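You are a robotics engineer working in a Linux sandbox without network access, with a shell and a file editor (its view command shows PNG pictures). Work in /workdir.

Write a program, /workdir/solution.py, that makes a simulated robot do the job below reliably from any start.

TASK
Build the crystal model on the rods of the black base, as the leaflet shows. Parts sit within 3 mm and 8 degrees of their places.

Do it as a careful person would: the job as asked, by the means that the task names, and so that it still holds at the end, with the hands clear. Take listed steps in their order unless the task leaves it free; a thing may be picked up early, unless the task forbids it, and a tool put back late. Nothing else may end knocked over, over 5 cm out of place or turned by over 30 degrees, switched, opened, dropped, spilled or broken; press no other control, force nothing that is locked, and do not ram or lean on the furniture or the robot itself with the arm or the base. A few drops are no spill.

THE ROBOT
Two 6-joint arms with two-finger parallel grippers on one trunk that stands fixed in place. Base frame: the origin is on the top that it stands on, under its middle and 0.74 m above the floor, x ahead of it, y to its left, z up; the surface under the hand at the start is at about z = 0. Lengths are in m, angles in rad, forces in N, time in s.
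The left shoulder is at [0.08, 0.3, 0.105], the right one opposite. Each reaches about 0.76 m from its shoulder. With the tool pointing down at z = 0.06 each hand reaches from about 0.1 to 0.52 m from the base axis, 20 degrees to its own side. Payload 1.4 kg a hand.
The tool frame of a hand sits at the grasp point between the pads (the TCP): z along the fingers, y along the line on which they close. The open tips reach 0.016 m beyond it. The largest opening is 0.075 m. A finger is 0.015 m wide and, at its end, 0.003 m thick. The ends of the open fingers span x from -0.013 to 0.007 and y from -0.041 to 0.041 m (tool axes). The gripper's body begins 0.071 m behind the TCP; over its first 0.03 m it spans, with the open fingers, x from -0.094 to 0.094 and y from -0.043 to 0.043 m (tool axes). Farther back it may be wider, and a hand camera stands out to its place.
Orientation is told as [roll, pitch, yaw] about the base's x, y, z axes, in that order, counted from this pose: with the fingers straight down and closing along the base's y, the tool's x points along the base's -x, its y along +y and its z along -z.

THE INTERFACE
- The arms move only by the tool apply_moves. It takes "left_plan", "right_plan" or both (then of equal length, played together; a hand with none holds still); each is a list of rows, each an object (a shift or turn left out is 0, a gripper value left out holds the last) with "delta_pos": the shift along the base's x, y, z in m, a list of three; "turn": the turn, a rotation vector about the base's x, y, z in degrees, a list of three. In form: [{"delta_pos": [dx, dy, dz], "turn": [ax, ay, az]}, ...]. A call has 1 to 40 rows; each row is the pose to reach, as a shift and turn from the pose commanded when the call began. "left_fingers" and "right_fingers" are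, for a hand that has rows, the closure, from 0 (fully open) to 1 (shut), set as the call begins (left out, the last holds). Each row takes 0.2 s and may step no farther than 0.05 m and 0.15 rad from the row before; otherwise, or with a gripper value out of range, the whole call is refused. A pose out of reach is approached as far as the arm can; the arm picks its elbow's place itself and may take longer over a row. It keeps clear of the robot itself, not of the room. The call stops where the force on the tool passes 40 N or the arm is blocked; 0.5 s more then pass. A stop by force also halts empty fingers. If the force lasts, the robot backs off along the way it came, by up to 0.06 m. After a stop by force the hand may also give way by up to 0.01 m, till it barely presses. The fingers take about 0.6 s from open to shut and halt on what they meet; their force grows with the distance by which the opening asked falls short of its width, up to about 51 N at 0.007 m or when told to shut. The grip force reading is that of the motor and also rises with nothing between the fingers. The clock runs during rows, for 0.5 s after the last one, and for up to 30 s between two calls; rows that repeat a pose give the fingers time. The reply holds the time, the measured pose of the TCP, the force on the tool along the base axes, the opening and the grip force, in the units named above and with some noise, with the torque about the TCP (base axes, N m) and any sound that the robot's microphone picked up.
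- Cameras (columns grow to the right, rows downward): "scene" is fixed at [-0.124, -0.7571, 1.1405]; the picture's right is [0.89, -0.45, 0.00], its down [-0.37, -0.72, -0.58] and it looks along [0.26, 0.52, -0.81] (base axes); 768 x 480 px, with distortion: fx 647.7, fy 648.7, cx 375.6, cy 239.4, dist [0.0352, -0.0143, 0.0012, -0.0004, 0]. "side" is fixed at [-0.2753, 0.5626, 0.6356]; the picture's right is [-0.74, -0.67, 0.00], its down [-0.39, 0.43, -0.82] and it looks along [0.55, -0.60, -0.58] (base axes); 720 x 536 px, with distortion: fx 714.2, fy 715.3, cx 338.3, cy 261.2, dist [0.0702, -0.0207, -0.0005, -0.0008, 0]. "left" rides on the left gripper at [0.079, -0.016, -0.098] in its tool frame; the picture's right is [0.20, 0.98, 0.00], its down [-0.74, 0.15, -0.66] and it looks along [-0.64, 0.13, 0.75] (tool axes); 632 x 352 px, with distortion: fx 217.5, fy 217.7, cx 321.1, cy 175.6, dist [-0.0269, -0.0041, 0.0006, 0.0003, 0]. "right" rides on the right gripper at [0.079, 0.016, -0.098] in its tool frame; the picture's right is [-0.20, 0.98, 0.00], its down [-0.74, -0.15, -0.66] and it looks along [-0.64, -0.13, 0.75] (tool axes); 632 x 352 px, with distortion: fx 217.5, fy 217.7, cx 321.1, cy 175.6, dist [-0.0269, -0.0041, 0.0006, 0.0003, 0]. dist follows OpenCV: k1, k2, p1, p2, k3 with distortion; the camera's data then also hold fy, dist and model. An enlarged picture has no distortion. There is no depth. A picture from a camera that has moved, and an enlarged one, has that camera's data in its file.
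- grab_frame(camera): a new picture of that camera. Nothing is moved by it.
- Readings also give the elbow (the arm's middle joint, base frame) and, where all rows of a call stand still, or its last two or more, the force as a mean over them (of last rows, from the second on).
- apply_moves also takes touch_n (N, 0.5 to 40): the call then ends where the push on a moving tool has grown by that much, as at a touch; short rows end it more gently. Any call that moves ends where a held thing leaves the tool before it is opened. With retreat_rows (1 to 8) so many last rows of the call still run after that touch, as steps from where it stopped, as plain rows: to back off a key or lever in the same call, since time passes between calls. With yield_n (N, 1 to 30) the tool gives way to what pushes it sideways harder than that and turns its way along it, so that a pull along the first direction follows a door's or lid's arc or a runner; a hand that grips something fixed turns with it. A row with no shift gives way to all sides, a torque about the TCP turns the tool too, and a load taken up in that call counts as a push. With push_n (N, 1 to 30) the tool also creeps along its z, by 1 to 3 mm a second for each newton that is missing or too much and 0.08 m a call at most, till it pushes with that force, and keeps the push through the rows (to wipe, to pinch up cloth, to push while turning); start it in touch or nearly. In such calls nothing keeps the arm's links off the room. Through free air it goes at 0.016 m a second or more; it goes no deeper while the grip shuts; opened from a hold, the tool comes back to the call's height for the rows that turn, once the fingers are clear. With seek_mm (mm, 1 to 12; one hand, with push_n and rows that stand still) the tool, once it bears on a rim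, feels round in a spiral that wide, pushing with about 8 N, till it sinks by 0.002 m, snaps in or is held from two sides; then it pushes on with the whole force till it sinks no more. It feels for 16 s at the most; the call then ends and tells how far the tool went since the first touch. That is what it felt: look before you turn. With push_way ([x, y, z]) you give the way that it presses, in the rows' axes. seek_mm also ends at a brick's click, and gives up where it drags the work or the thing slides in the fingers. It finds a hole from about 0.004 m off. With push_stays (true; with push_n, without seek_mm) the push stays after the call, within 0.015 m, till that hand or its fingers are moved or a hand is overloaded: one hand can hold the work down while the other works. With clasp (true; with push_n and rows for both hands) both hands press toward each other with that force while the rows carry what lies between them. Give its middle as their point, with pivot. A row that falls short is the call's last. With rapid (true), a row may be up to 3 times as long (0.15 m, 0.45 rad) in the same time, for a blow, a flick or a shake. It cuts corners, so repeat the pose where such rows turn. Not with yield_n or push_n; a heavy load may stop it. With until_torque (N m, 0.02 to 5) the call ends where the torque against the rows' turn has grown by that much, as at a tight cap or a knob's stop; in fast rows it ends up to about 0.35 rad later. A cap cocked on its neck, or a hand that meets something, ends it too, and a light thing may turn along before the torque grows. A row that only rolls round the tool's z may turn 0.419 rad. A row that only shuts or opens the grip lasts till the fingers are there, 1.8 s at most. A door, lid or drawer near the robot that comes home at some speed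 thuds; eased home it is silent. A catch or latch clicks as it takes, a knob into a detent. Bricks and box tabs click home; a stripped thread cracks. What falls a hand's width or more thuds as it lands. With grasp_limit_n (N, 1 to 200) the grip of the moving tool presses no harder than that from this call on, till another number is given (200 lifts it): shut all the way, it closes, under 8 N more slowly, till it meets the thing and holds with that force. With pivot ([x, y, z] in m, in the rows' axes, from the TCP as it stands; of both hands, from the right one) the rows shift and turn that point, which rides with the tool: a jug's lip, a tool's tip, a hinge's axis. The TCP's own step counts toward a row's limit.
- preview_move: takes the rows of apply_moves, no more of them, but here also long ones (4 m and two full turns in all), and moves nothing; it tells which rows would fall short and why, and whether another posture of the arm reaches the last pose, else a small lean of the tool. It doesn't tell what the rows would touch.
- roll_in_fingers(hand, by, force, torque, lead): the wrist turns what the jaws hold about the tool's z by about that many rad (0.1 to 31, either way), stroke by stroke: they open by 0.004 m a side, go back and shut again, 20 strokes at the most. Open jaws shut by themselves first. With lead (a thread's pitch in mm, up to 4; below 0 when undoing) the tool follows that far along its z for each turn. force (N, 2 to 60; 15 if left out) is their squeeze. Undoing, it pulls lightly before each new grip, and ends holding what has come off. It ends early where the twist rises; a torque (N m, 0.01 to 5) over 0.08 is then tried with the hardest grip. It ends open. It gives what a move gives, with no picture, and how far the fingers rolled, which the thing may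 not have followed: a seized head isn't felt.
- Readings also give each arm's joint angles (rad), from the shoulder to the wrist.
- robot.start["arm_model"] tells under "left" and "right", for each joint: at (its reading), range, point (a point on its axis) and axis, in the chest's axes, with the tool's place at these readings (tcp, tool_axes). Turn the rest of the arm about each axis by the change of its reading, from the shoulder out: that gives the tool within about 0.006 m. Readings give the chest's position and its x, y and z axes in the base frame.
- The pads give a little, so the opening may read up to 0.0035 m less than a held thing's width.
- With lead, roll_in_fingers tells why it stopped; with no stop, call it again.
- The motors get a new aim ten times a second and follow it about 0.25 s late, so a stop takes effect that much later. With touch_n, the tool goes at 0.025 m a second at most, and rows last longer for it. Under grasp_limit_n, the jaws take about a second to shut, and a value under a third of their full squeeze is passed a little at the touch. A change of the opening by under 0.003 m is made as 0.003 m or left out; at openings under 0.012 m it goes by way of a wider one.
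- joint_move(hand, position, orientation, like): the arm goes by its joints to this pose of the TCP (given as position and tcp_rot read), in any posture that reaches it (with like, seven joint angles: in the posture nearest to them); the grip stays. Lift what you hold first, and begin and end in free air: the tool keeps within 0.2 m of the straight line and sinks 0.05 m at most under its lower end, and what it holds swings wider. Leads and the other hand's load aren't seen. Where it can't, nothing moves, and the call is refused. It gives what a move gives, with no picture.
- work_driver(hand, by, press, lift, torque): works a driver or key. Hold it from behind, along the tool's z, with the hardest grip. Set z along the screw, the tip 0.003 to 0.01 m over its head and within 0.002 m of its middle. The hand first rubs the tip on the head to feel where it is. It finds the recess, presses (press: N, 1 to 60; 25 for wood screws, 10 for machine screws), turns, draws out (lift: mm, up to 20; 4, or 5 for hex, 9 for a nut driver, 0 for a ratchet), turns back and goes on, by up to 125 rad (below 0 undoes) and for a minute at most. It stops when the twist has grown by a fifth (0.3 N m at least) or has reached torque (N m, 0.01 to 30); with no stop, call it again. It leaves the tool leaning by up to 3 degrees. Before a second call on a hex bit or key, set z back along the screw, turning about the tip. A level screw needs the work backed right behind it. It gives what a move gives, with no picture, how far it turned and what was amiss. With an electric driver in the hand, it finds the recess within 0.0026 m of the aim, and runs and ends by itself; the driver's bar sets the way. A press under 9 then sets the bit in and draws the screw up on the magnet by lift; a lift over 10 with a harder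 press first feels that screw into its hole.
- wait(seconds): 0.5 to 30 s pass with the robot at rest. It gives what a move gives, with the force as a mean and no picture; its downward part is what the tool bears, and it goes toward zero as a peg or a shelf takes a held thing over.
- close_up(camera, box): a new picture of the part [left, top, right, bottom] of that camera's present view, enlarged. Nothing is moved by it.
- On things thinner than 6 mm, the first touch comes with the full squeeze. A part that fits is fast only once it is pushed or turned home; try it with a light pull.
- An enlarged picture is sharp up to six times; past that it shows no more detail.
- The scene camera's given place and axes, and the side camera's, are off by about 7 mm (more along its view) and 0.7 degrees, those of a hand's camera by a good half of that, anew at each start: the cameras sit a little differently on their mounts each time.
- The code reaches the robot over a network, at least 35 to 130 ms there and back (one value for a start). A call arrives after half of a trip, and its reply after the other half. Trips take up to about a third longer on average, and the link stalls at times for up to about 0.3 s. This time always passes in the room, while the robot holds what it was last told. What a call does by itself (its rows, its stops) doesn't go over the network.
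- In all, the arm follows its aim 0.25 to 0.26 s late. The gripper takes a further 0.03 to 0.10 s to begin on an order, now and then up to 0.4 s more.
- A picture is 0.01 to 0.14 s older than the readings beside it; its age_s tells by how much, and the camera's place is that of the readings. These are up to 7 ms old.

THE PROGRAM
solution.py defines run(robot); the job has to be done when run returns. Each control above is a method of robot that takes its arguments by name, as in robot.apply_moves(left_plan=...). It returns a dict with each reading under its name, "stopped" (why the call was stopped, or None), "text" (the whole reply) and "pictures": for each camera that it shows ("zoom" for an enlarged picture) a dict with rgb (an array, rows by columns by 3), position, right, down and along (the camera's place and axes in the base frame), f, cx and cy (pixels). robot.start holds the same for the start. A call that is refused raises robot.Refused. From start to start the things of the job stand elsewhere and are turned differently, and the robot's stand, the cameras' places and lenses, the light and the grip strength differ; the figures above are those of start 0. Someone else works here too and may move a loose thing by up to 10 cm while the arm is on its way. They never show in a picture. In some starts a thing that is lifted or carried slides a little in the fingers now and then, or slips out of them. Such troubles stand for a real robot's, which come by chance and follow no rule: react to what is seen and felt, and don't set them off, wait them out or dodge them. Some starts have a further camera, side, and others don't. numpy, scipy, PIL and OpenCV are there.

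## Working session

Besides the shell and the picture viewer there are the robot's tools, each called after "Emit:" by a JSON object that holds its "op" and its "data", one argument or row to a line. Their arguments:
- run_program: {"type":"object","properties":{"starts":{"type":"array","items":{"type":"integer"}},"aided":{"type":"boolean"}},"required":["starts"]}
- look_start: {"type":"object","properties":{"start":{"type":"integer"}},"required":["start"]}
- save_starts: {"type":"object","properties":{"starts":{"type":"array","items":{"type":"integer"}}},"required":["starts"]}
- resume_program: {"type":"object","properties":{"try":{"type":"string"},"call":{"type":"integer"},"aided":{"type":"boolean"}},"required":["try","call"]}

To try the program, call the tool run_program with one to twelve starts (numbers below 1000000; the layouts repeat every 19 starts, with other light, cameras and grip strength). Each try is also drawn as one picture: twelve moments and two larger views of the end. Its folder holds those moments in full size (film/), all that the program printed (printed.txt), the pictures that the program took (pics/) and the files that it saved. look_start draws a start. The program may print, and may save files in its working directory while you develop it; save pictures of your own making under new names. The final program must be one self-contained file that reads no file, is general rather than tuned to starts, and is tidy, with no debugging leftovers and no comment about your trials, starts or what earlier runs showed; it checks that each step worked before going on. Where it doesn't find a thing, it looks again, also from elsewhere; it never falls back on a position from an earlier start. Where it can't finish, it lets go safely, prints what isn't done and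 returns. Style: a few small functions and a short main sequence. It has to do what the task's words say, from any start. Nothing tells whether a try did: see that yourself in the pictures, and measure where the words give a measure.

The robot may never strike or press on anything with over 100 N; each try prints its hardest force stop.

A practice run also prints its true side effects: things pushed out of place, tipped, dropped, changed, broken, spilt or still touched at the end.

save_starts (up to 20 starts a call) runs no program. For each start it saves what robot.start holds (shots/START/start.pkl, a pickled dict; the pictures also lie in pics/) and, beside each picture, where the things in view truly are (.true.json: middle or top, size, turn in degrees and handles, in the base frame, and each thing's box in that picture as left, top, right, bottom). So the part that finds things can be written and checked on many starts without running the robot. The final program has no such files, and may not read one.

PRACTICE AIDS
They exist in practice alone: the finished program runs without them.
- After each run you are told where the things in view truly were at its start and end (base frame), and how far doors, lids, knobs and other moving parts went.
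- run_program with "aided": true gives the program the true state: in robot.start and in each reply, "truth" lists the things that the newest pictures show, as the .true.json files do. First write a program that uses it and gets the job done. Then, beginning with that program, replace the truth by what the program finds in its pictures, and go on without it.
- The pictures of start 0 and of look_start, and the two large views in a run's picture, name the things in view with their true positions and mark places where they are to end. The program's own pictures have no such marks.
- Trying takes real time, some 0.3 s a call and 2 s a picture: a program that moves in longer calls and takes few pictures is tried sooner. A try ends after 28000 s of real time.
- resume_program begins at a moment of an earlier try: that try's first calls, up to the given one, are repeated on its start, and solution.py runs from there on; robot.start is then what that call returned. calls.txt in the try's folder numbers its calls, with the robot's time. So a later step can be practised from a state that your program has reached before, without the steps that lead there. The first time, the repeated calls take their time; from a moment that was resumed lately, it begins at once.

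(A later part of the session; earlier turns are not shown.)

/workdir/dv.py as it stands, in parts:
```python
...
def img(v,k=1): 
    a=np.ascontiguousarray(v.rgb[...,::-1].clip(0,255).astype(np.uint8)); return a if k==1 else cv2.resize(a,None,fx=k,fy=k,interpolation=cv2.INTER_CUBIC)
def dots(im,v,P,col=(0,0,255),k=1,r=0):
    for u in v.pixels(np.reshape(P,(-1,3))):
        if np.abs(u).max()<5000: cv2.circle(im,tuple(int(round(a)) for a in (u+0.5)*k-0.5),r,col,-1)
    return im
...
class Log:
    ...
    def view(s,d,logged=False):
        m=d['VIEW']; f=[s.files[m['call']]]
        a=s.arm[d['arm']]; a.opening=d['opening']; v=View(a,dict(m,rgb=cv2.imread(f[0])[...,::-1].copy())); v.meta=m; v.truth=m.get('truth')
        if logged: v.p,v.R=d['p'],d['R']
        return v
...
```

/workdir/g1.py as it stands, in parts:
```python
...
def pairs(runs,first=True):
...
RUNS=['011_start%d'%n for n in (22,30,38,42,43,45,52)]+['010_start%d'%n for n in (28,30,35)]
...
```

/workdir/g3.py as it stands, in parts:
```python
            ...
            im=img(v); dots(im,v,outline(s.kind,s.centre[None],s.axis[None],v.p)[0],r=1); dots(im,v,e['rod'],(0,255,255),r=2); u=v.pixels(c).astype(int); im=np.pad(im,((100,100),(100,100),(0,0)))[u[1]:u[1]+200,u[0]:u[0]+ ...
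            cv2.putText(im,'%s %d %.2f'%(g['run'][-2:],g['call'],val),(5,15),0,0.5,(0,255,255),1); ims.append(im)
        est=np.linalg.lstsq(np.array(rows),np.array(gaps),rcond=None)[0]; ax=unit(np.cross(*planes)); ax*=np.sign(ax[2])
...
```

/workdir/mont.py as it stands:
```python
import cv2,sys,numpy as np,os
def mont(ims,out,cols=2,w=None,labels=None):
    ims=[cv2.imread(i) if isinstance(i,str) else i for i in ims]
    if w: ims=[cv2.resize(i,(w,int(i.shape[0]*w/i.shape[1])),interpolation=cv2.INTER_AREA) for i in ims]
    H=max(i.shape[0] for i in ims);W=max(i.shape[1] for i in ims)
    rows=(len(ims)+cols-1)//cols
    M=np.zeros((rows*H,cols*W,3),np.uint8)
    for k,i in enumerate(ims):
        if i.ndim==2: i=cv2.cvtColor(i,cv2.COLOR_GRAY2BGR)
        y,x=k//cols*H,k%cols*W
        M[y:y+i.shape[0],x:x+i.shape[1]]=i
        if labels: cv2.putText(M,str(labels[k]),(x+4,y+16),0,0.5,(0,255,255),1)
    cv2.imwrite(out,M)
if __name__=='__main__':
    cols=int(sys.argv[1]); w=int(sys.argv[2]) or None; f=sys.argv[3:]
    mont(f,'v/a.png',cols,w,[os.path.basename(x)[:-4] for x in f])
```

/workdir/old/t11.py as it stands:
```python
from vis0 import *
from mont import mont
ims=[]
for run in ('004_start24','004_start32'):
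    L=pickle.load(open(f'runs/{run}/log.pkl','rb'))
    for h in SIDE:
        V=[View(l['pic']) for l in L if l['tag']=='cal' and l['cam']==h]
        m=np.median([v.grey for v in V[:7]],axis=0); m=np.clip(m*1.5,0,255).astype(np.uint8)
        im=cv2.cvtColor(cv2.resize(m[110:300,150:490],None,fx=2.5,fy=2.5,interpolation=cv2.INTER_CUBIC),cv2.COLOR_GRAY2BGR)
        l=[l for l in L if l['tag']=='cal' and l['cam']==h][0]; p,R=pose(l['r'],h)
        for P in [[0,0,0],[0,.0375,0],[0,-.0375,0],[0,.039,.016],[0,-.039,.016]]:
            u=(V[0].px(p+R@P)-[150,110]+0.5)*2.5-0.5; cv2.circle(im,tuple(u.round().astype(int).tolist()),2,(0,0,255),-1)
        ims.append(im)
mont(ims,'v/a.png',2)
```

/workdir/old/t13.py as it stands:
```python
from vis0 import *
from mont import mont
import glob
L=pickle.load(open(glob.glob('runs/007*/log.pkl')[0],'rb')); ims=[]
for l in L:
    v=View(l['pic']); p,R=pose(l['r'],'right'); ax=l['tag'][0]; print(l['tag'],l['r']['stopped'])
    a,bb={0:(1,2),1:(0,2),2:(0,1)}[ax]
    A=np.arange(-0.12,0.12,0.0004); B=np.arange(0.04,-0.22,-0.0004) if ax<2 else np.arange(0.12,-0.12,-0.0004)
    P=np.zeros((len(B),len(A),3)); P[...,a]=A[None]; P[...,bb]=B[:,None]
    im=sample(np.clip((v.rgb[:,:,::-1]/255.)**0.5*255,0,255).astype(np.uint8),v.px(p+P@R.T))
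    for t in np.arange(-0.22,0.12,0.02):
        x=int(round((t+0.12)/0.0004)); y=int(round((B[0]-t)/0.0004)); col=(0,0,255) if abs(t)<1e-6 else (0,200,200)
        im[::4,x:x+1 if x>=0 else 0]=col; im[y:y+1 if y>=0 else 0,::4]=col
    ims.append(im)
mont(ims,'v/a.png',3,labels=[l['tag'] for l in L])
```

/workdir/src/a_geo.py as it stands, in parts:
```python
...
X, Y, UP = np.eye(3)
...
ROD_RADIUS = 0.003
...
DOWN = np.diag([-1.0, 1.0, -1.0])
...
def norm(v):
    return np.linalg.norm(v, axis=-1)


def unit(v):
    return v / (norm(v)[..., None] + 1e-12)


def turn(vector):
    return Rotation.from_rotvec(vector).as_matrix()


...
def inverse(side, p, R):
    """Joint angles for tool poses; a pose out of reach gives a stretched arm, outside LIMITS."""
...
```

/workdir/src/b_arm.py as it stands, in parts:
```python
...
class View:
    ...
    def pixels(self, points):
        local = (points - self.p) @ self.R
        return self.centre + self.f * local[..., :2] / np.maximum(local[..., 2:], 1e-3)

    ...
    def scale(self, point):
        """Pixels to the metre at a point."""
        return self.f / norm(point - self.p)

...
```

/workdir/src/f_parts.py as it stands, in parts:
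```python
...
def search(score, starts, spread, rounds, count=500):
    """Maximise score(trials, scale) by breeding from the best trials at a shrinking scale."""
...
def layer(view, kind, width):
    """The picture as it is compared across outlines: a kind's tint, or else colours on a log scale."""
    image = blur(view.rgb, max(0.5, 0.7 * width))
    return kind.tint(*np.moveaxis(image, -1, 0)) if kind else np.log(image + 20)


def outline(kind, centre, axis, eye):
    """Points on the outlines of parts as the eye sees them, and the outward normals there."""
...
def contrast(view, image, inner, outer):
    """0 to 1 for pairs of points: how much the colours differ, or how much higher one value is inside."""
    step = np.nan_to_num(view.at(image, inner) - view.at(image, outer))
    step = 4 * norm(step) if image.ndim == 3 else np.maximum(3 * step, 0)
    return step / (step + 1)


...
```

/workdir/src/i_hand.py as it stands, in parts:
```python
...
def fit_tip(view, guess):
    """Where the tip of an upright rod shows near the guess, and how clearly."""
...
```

View /workdir/v/a.png

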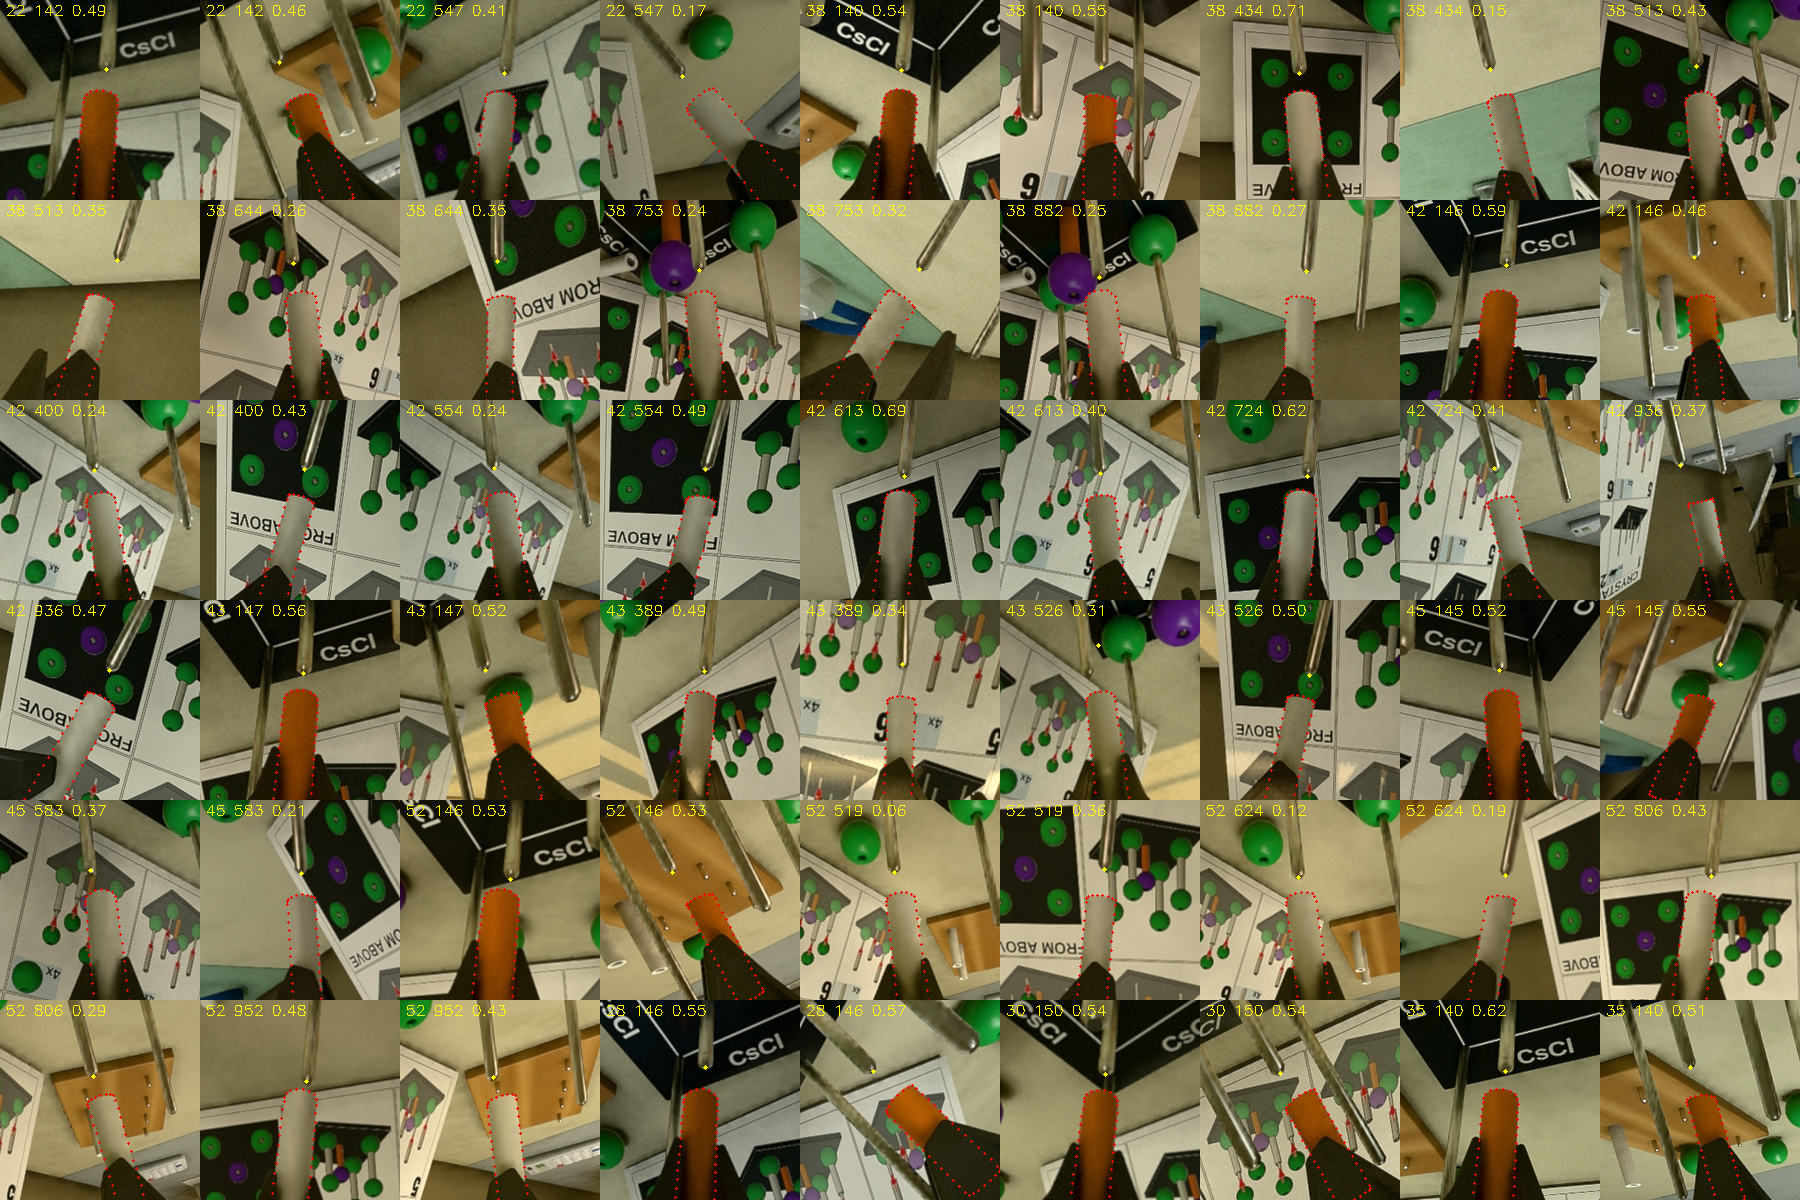

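```bash
cd /workdir && cat > g4.py <<'EOF'
from g1 import *
GA=[g for g in pairs(RUNS) if norm(g['part'].centre-g['tip']-g['gap'])<0.008]
for g in GA: g.pop('L')
def fit_end(view, end, axis, radius, length, swing, domed=False):
    """Where the end of a rod or tube shows, which way it runs from there, and how clearly."""
    sight = unit(end - view.p)
    side = unit(np.cross(axis, sight))
    bulge = np.cross(side, sight) if domed else np.cross(side, axis) * np.sign(axis @ sight)
    angle, steps = np.linspace(0.3, np.pi - 0.3, 9)[:, None], np.linspace(0.002, length, 12)[:, None]
    arc, outward = [np.cos(angle) * side + np.sin(angle) * way for way in (bulge, np.cross(side, sight))]
    def score(trials, scale):
        width = max(W0 * radius ** 0.5 * scale, 0.0003, 0.8 / view.scale(end))
        colours = layer(view, None, width * view.scale(end))
        ends = (end + trials[:, :1] * side + trials[:, 1:2] * axis)[:, None]
        line = ends + steps * unit(axis + trials[:, 2:] * side)[:, None]
        edges = [contrast(view, colours, points - width * normals, points + width * normals).mean(-1)
                 for points, normals in ((line + radius * side, side), (line - radius * side, -side), (ends + radius * arc, outward))]
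        inside = line + np.linspace(-1, 1, 5)[:, None, None, None] * (radius - width - 0.0003) * side
        rough = contrast(view, colours, inside[:, :, 3:], inside[:, :, :-3]).mean((0, 2))
        return np.prod(edges, 0) ** (1 / 3) - (WR if not domed else WD) * rough - norm(trials * (PW if not domed else PD))
    (aside, along, tilt), value = search(score, np.zeros((1, 3)), [SP, SP, swing], 11)
    return end + aside * side + along * axis, unit(axis + tilt * side), value
WR=1;WD=0.5;W0=0.019;SP=0.004;PW=np.array([20,12,0.5]);PD=np.array([10,10,0])
if __name__=='__main__':
  exec(sys.argv[2] if len(sys.argv)>2 else '')
  r=np.random.default_rng(1)
  if sys.argv[1]=='tube':
    n=0;bad=0;S=[]
    for g in GA:
        P=g['part']
        if P.kind.ball: continue
        for own,v in (True,g['own']),(False,g['watch']):
            m=P.centre-P.kind.half*P.axis; Ln=P.kind.half+P.kind.grip-0.019
            e0,a0,s0=fit_end(v,m,P.axis,P.kind.radius,Ln,0.1); S.append(s0)
            for k in range(3):
                side=unit(np.cross(a0,e0-v.p)); t=r.uniform(-.12,.12)*(0.2 if own else 1)
                e,a,s=fit_end(v,e0+side*(r.uniform(-1,1)*(0.0015 if own else 0.003)-t*0.04)+a0*r.uniform(-.008,.008),unit(a0+t*side),P.kind.radius,Ln,0.1); n+=1
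                if abs((e-e0)@side)>0.001 or abs((e-e0)@a0)>0.003: bad+=1; print(g['run'],g['call'],own,round((e-e0)@side*1e3,1),round((e-e0)@a0*1e3,1),round(s0,2),round(s,2))
    print(bad,n,np.percentile(S,[0,10,50]).round(2))
  else:
    n=0;bad=0;S=[];F=[];bo=0
    for g in GA:
        for own,v in (True,g['own']),(False,g['watch']):
            t0=g['ev'][own]['rod']; side=unit(np.cross(UP,t0-v.p))
            for k in range(2):
                guess=t0+r.uniform(-1,1,3)*0.006*k
                e,a,s=fit_end(v,guess-ROD_RADIUS*UP,-UP,ROD_RADIUS,0.023,0,True); e=e+ROD_RADIUS*UP; n+=1
                d=(v.pixels(e)-v.pixels(t0))/v.scale(t0)*1000
                if k==0: S.append(s)
                else: bo+=norm((v.pixels(fit_tip(v,guess)[0])-v.pixels(t0))/v.scale(t0)*1000)>2
                if abs((e-t0)@side)>0.001 or norm(d)>2.5: bad+=1; print(g['run'],g['call'],own,k,d.round(1),round(s,2))
            F.append(fit_end(v,t0+side*0.025*r.choice([-1,1]),-UP,ROD_RADIUS,0.023,0,True)[2])
    print(bad,n,'old bad',bo,np.percentile(S,[0,3,10,50]).round(2),np.percentile(F,[50,80,90,100]).round(2))
EOF
(time python3 g4.py tube > /tmp/a.txt) 2>&1 | grep real & python3 g4.py rod > /tmp/b.txt; wait; cat /tmp/a.txt /tmp/b.txt
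```

```text
real	0m20.237s
011_start38 753 True -0.0 -5.3 0.27 0.26
011_start38 753 True 0.0 -5.0 0.27 0.25
011_start52 806 False 1.1 0.5 0.3 0.32
3 162 [0.08 0.23 0.44]
011_start42 320 False 1 [ 0.1 -2.8] 0.41
011_start42 554 True 1 [-0.9 -7.1] 0.39
011_start43 147 False 1 [-0.5 -2.6] 0.41
011_start45 535 True 1 [-0.3  2.8] 0.43
011_start45 535 False 1 [-0.8 -3.5] 0.41
011_start52 806 False 1 [-0.8 -3.3] 0.48
010_start30 247 True 1 [0.7 5.4] 0.33
7 284 old bad 6 [0.32 0.36 0.41 0.51] [0.13 0.24 0.3  0.43]
```

```bash
cd /workdir && cat > g5.py <<'EOF'
from g1 import *
GA=[g for g in pairs(RUNS) if g['part'].kind.ball and norm(g['part'].centre-g['tip']-g['gap'])<0.012]
ims=[]
for g in GA:
    g.pop('L'); v=g['watch']; e=g['ev'][False]; im=img(v); c=e['seen']['centre']; P=g['part']
    dots(im,v,outline(P.kind,c[None],e['seen']['axis'][None],v.p)[0],r=1); dots(im,v,e['rod'],(0,255,255),r=2); u=v.pixels(c).astype(int); im=np.pad(im,((130,130),(130,130),(0,0)))[u[1]:u[1]+260,u[0]:u[0]+260].copy()
    cv2.putText(im,'%s %d %.2f'%(g['run'][-2:],g['call'],e['scores'][1]),(5,15),0,0.6,(0,255,255),1); ims.append(im)
print(len(ims)); mont(ims,'v/a.png',9,200)
EOF
python3 g5.py
```

```text
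44
```

View /workdir/v/a.png

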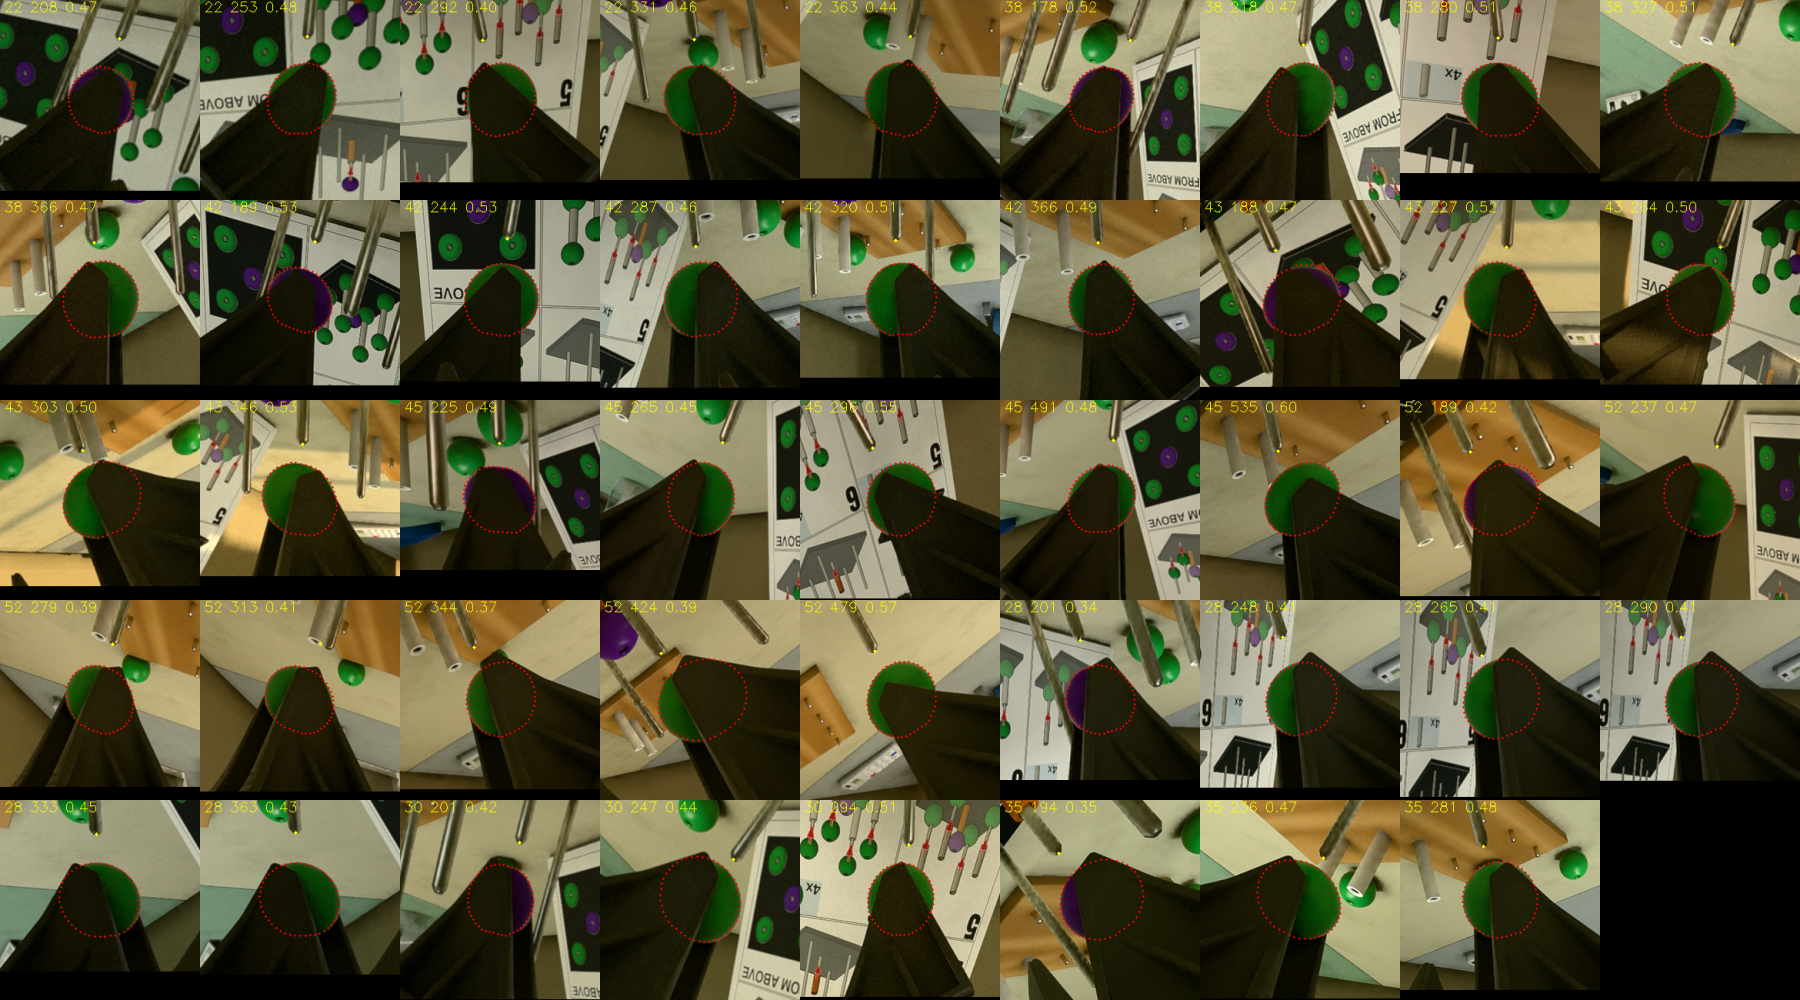

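```bash
cd /workdir && cat t11.py; cat t13.py; grep -h "STOPPED\|TROUBLE" runs/011_*/out.txt | sed 's/^\[[^]]*\] //' | sed 's/[0-9.]\+/N/g' | cut -c1-150 | sort | uniq -c | sort -rn | head -30
```

```text
from dv import *
L=Log(sys.argv[1]); a,b=int(sys.argv[2]),int(sys.argv[3])
cmd={}
for n,s in ('left',1),('right',-1):
    R=Rotation.from_euler('xyz',L.start[n+'_tcp_rot']).as_matrix()@DOWN
    cmd[n]=(np.array(L.start[n+'_position']),R)
np.set_printoptions(precision=2,suppress=True,linewidth=220)
last={}
for k,name,kw,r in L.calls:
    if name!='apply_moves': continue
    for n,s in ('left',1),('right',-1):
        if n+'_plan' in kw:
            row=kw[n+'_plan'][-1]; p,R=cmd[n]; cmd[n]=(p+row['delta_pos'],turn(np.radians(row['turn']))@R)
            qc=inverse(s,*cmd[n]); q=inverse(s,np.array(r[n+'_position']),Rotation.from_euler('xyz',r[n+'_tcp_rot']).as_matrix()@DOWN)
            if a<=k<=b and n in last:
                f=lambda v:' '.join('%6.1f'%x for x in v)
                print(k,n[0],'%.1f'%r['time_s'],len(kw[n+'_plan']),'dcmd',f((qc-last[n][0])*1000),'| dq',f((q-last[n][1])*1000),'| lag',f((q-qc)*1000),'| F',f(r[n+'_ft_force']))
            last[n]=qc,q
# when did the base / boards / loose things move (from the truth in the log)
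from dv import *
for run in sys.argv[1:]:
    L=Log(run); last=None; print(run)
    for k,name,kw,r in L.calls:
        for t in r.get('truth') or []:
            if t['name']=='model base':
                c=np.array([*t['centre'][:2],t['yaw']/1000])
                if last is not None and norm(c-last[1])>0.002: print('  base moved between calls',last[0],k,'t=%.0f'%r.get('time_s',-1),(c-last[1])*1000)
                last=(k,c)
     33 TROUBLE no white spacer can be taken
     26 TROUBLE there is no place for the white spacer
     18 TROUBLE no orange spacer can be taken
     12 TROUBLE the rod or the white spacer is not in sight
      6 TROUBLE the white spacer is no longer as it was
      5 TROUBLE the white spacer fell off
      5 TROUBLE row N steps farther than a row can; nothing moved
      4 TROUBLE no free way for the right arm
      4 TROUBLE no free way for the left arm
      2 TROUBLE the green ball would not go on the rod
      2 TROUBLE the green ball is no longer as it was
      1 TROUBLE the views of the base do not agree
      1 TROUBLE the rod or the orange spacer is not in sight
      1 TROUBLE the purple ball is no longer as it was
      1 TROUBLE the orange spacer fell off
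      1 TROUBLE the left arm stopped: stopped in row N (left hand): the held thing left the tool; the commanded pose is now the measured one
      1 TROUBLE the green ball fell off
      1 TROUBLE the fingers did not shut on the green ball
      1 STOPPED stopped in row N (left hand): the held thing left the tool; the commanded pose is now the measured one
```

```bash
cd /workdir && cat runs/011_start52/out.txt | cut -c1-200 | sed -n 22,75p
```

```text
[102 185s cpu27 real272] inspect green ball 0.9 [0.248 0.408 0.022] (array([0.2486, 0.4111, 0.0186]), array([0.0112, 0.0046, 0.9999]))
[104 188s cpu27 real277] inspect green ball 0.9 [ 0.334 -0.224  0.022] (array([ 0.3336, -0.2249,  0.0257]), array([0.0316, 0.0236, 0.9992]))
[106 191s cpu28 real281] inspect green ball 0.9 [0.25  0.28  0.022] (array([0.2544, 0.2798, 0.016 ]), array([-0.0049,  0.    ,  1.    ]))
[108 194s cpu28 real285] inspect green ball 0.9 [0.422 0.494 0.022] (array([0.4242, 0.5019, 0.0154]), array([ 0.002 , -0.0146,  0.9999]))
[110 197s cpu29 real291] inspect green ball 0.87 [0.444 0.16  0.022] (array([0.4493, 0.1651, 0.0152]), array([0.0045, 0.0103, 0.9999]))
[113 203s cpu29 real298] inspect green ball 0.85 [0.434 0.078 0.022] (array([0.4393, 0.0792, 0.0159]), array([-0.0032,  0.0012,  1.    ]))
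[115 207s cpu31 real305] inspect white spacer 0.67 [0.41   0.326  0.0405] (array([0.4115, 0.3298, 0.0425]), array([ 0.0036, -0.0024,  1.    ]))
[117 209s cpu32 real310] inspect white spacer 0.61 [0.412  0.266  0.0405] (array([0.4132, 0.2677, 0.0423]), array([ 0.002 , -0.0019,  1.    ]))
[120 216s cpu32 real317] inspect white spacer 0.6 [ 0.384  -0.162   0.0285] (array([ 0.3815, -0.1617,  0.0389]), array([-0.0006, -0.0012,  1.    ]))
[122 218s cpu33 real320] inspect white spacer 0.55 [ 0.386  -0.102   0.0285] (array([ 0.3856, -0.1012,  0.0389]), array([0.0011, 0.0047, 1.    ]))
[126 224s cpu34 real328] pick orange spacer left at [0.4745 0.428  0.0229] [ 0.002  -0.0094  1.    ] seen [ 1.0894 -3.2342 -0.203 ] True lean 20.0
[132 231s cpu34 real335] gripped 0.0122 [ 1.15    0.0994 -0.8536]
[137 236s cpu34 real343] approach orange spacer 0 cost 0.11 heading -30.0 lean 20.0 depth 0.073 of 0.076
[140 248s cpu35 real362] watcher 57 cost [1.17 1.17] elev 19.0 dist 0.285
[146 251s cpu35 real372]    view right rod [-1.3652 -0.3166 -1.811 ] part [-5.3546  1.3323 -1.1932] [0.64 0.32]
[147 251s cpu35 real373]    view left rod [2.2428 1.2685 1.6232] part [0.4499 0.6503 0.2042] [0.77 0.54]
[147 251s cpu35 real373] gauge change [ 4.3234 -0.4412 -0.6941] tilt 0.8 held [ 1.6813  0.7835 14.6268]
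[152 255s cpu36 real380]    view right rod [-5.6435  0.7207 -2.6722] part [-5.228   1.3144 -1.6176] [0.63 0.33]
[153 255s cpu36 real382]    view left rod [-0.4256  0.5925 -0.6283] part [0.1876 0.3403 0.0378] [0.78 0.53]
[153 255s cpu36 real382] gauge change [-0.2098  0.0836 -1.1097] tilt 0.5 held [ 1.6856  1.1706 14.5783]
[154 256s cpu36 real383]    sink [ 0.2359  0.8004 23.9225] short 0 [2.3, -1.5, 0.6]
[155 257s cpu36 real385]    sink [-0.78    0.0959 21.4207] short 0.5 [3.8, -1.8, 1.5]
[156 258s cpu36 real386]    sink [-0.1325  0.2749 17.8374] short 0 [1.7, -1.3, 1.1]
[157 259s cpu36 real387]    sink [-0.8803  1.0776 14.6208] short 0 [0.7, -1.0, 1.4]
[158 260s cpu36 real388]    sink [ 0.8884 -0.373  13.4891] short 1.9 [0.7, -0.8, 1.3]
[159 260s cpu36 real389]    sink [-0.0518  0.6347 10.3505] short 1.7 [1.8, -0.4, 1.1]
[160 261s cpu36 real390]    sink [-0.0756 -0.1811  9.8585] short 4.2 [0.1, -0.7, 1.6]
[161 262s cpu36 real392]    sink [ 0.856  -0.1001  7.5748] short 5.0 [0.2, -0.6, 2.3]
[162 262s cpu36 real394]    sink [-0.1276 -0.5106  4.1593] short 4.5 [1.1, -1.2, 1.0]
[163 263s cpu36 real395]    sink [ 0.0101 -0.1215  1.6578] short 5.0 [0.9, 0.6, 1.1]
[164 264s cpu36 real396]    sink [ 0.2308 -0.2338 -0.0763] short 6.3 [-0.6, -1.4, 2.3]
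[165 266s cpu36 real400]    lower [ 0.8167 -1.1728  3.6533] 0.0122 22.3 [-0.9, -2.7, 4.3]
[169 270s cpu36 real405] seated? 1 0.54
[174 281s cpu37 real419] pick purple ball left at [0.3716 0.0121 0.0178] [0.0194 0.0162 0.9997] seen [-0.2419 -2.8517 -0.5661] True lean 20.0
[180 288s cpu37 real426] gripped 0.031 [-1.7143  0.239  -0.6497]
[182 291s cpu38 real431] approach purple ball 0 cost 0.07 heading -30.0 lean 19.0 depth 0.029 of 0.029
[184 298s cpu38 real444] watcher 59 cost [1.05 1.17] elev 21.0 dist 0.294
[189 300s cpu38 real451]    view right rod [-0.901  -0.7386 -2.3706] part [-2.9736 -0.056  -3.2931] [0.64 0.42]
[190 300s cpu39 real452]    view left rod [1.5237 1.2415 1.0597] part [ 1.4746  0.1888 -0.6902] [0.72 0.72]
[190 300s cpu39 real452] gauge change [2.3416 0.1261 0.4587] tilt 0.0 held [-2.1634  0.7292  6.2655]
[195 304s cpu39 real459]    view right rod [-3.0737 -0.6656 -4.0184] part [-2.1532 -0.3962 -3.7125] [0.64 0.42]
[196 304s cpu39 real461]    view left rod [-1.0142 -1.4343 -0.4244] part [ 0.7674 -0.6688 -0.4831] [0.72 0.71]
[196 304s cpu39 real461] gauge change [-1.1873 -1.0113 -0.1796] tilt 0.0 held [-2.2724  0.4144  6.2195]
[198 305s cpu39 real463]    view right rod [-2.2714 -0.6824 -3.3493] part [-1.6715 -0.3576 -2.6882] [0.64 0.42]
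[199 305s cpu39 real465]    view left rod [-0.2021  0.1081 -0.2264] part [ 1.0129 -0.2294 -0.5983] [0.72 0.71]
[199 305s cpu39 real465] gauge change [-0.4741  0.0272 -0.4892] tilt 0.0 held [-2.2722  0.5935  6.1946]
[200 306s cpu39 real466]    sink [ 0.3741 -1.1777 26.3534] short 2.9 [0.7, 0.1, 1.9]
[201 307s cpu39 real467]    sink [-1.9367  0.3388 21.0742] short 0.6 [2.2, 0.0, 0.6]
[202 307s cpu39 real470]    sink [-1.0029 -0.1192 15.9076] short 0 [2.5, -2.0, 1.9]
[203 308s cpu39 real471]    sink [ 0.2089 -0.5452 13.8812] short 1.0 [3.0, -1.3, 0.6]
[204 309s cpu39 real472]    sink [ 0.1607  0.044  10.3781] short 0.5 [2.3, -2.0, 0.9]
[205 310s cpu39 real473]    sink [-0.2587 -0.8883  8.0889] short 1.2 [0.1, 1.0, 0.4]
[206 310s cpu39 real475]    sink [0.7965 0.3167 7.2036] short 3.3 [-1.1, -0.3, 0.2]
[207 311s cpu39 real476]    sink [1.0008 0.0991 5.9025] short 5.0 [1.3, -0.4, 1.9]
```

```bash
cd /workdir && grep -l "held thing left" runs/*/out.txt; grep -B8 -A6 "STOPPED" runs/011_*/out.txt | cut -c1-220; cat > t14.py <<'EOF'
from dv import *
A=[]
for run in sorted(glob.glob('runs/011*')):
    L=Log(run); cmd={}
    for n,s in ('left',1),('right',-1):
        R=Rotation.from_euler('xyz',L.start[n+'_tcp_rot']).as_matrix()@DOWN
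        cmd[n]=(np.array(L.start[n+'_position']),R)
    lag=[]
    for k,name,kw,r in L.calls:
        if name!='apply_moves' or k>380: continue
        for n,s in ('left',1),('right',-1):
            if n+'_plan' in kw:
                row=kw[n+'_plan'][-1]; p,R=cmd[n]; cmd[n]=(p+row['delta_pos'],turn(np.radians(row['turn']))@R)
                qc=inverse(s,*cmd[n]); q=inverse(s,np.array(r[n+'_position']),Rotation.from_euler('xyz',r[n+'_tcp_rot']).as_matrix()@DOWN)
                if len(kw[n+'_plan'])>8: lag.append(np.r_[q-qc,norm(np.array(r[n+'_position'])-cmd[n][0]),norm(np.array(r[n+'_ft_force']))/1000])
    lag=np.array(lag); print(run,len(lag),(abs(lag).max(0)*1000).round(),(np.median(lag,0)*1000).round())
EOF
python3 t14.py
```

```text
runs/011_start52/out.txt
runs/011_start52/out.txt-[959 1331s cpu132 real2028]    view left rod [-8.3587  3.8201 -7.0072] part [ 2.3729 -1.4333  2.6211] [0.43 0.37]
runs/011_start52/out.txt-[959 1331s cpu132 real2028] gauge change [-0.5952  0.7505 -7.6174] tilt 1.0 held [ 3.6116  0.6134 20.1394]
runs/011_start52/out.txt-[964 1335s cpu133 real2037]    view right rod [-6.8356  3.4423 -0.0845] part [-9.8224  2.4437 -0.9581] [0.64 0.28]
runs/011_start52/out.txt-[965 1335s cpu133 real2039]    view left rod [ 2.4819  5.4193 -0.214 ] part [-5.0784  2.3237 -5.3057] [0.38 0.4 ]
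runs/011_start52/out.txt-[965 1335s cpu133 real2039] gauge change [3.911  4.6567 2.7817] tilt 10.9 held [10.1615  0.2211 24.1494]
runs/011_start52/out.txt-[966 1335s cpu133 real2039] TROUBLE row 5 steps farther than a row can; nothing moved
runs/011_start52/out.txt-[973 1349s cpu134 real2061] sight base right 0.12 [0.3028 0.1296 0.0019 0.0224 0.0305 0.1317] 0.51
runs/011_start52/out.txt-[973 1349s cpu134 real2061] approach white spacer 3 cost inf heading -180.0 lean -2.0 depth 0.0 of 0.088
runs/011_start52/out.txt:[975 1357s cpu136 real2075] STOPPED stopped in row 4 (left hand): the held thing left the tool; the commanded pose is now the measured one
runs/011_start52/out.txt-[975 1357s cpu136 real2075] SOUND ['heard: thud']
runs/011_start52/out.txt-[975 1357s cpu136 real2075] TROUBLE the left arm stopped: stopped in row 4 (left hand): the held thing left the tool; the commanded pose is now the measured one
runs/011_start52/out.txt-[995 1382s cpu139 real2108] inspect white spacer 0.47 [0.314  0.082  0.0285] None
runs/011_start52/out.txt-[997 1384s cpu139 real2111] inspect white spacer 0.25 [0.366  0.068  0.0405] None
runs/011_start52/out.txt-[999 1387s cpu140 real2114] inspect white spacer 0.2 [0.208  0.218  0.0405] None
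runs/011_start52/out.txt-[1001 1389s cpu140 real2118] inspect white spacer 0.19 [0.294  0.23   0.0405] None
runs/011_start22 62 [22. 17. 24. 25. 15. 17. 11.  6.] [ 1. -4. -0.  0. -2.  1.  3.  3.]
runs/011_start30 90 [ 80.  73.  76.  76. 180.  49.  75.  15.] [-1. -0.  1. -1.  3. -0.  4.  3.]
runs/011_start38 70 [11. 23. 29. 21. 15. 14.  8.  6.] [ 0. -4. -2.  1. -3.  0.  4.  2.]
runs/011_start39 53 [10. 16. 19. 16. 14. 15.  6.  8.] [-1. -6.  1.  1. -1.  0.  3.  3.]
runs/011_start42 78 [16. 22. 26. 22. 22. 16.  8.  9.] [ 1. -3. -4.  2.  0. -2.  4.  3.]
runs/011_start43 69 [15. 26. 34. 17. 15. 25. 10.  8.] [-1. -4. -0.  2.  1.  2.  3.  3.]
runs/011_start45 72 [ 30.  63. 225. 222.  27.  62.  50.   6.] [-0. -1. -4.  4.  2. -2.  3.  2.]
runs/011_start52 62 [19. 19. 26. 25. 18. 22. 15.  7.] [-0. -2. -5.  1. -2.  1.  3.  3.]
```

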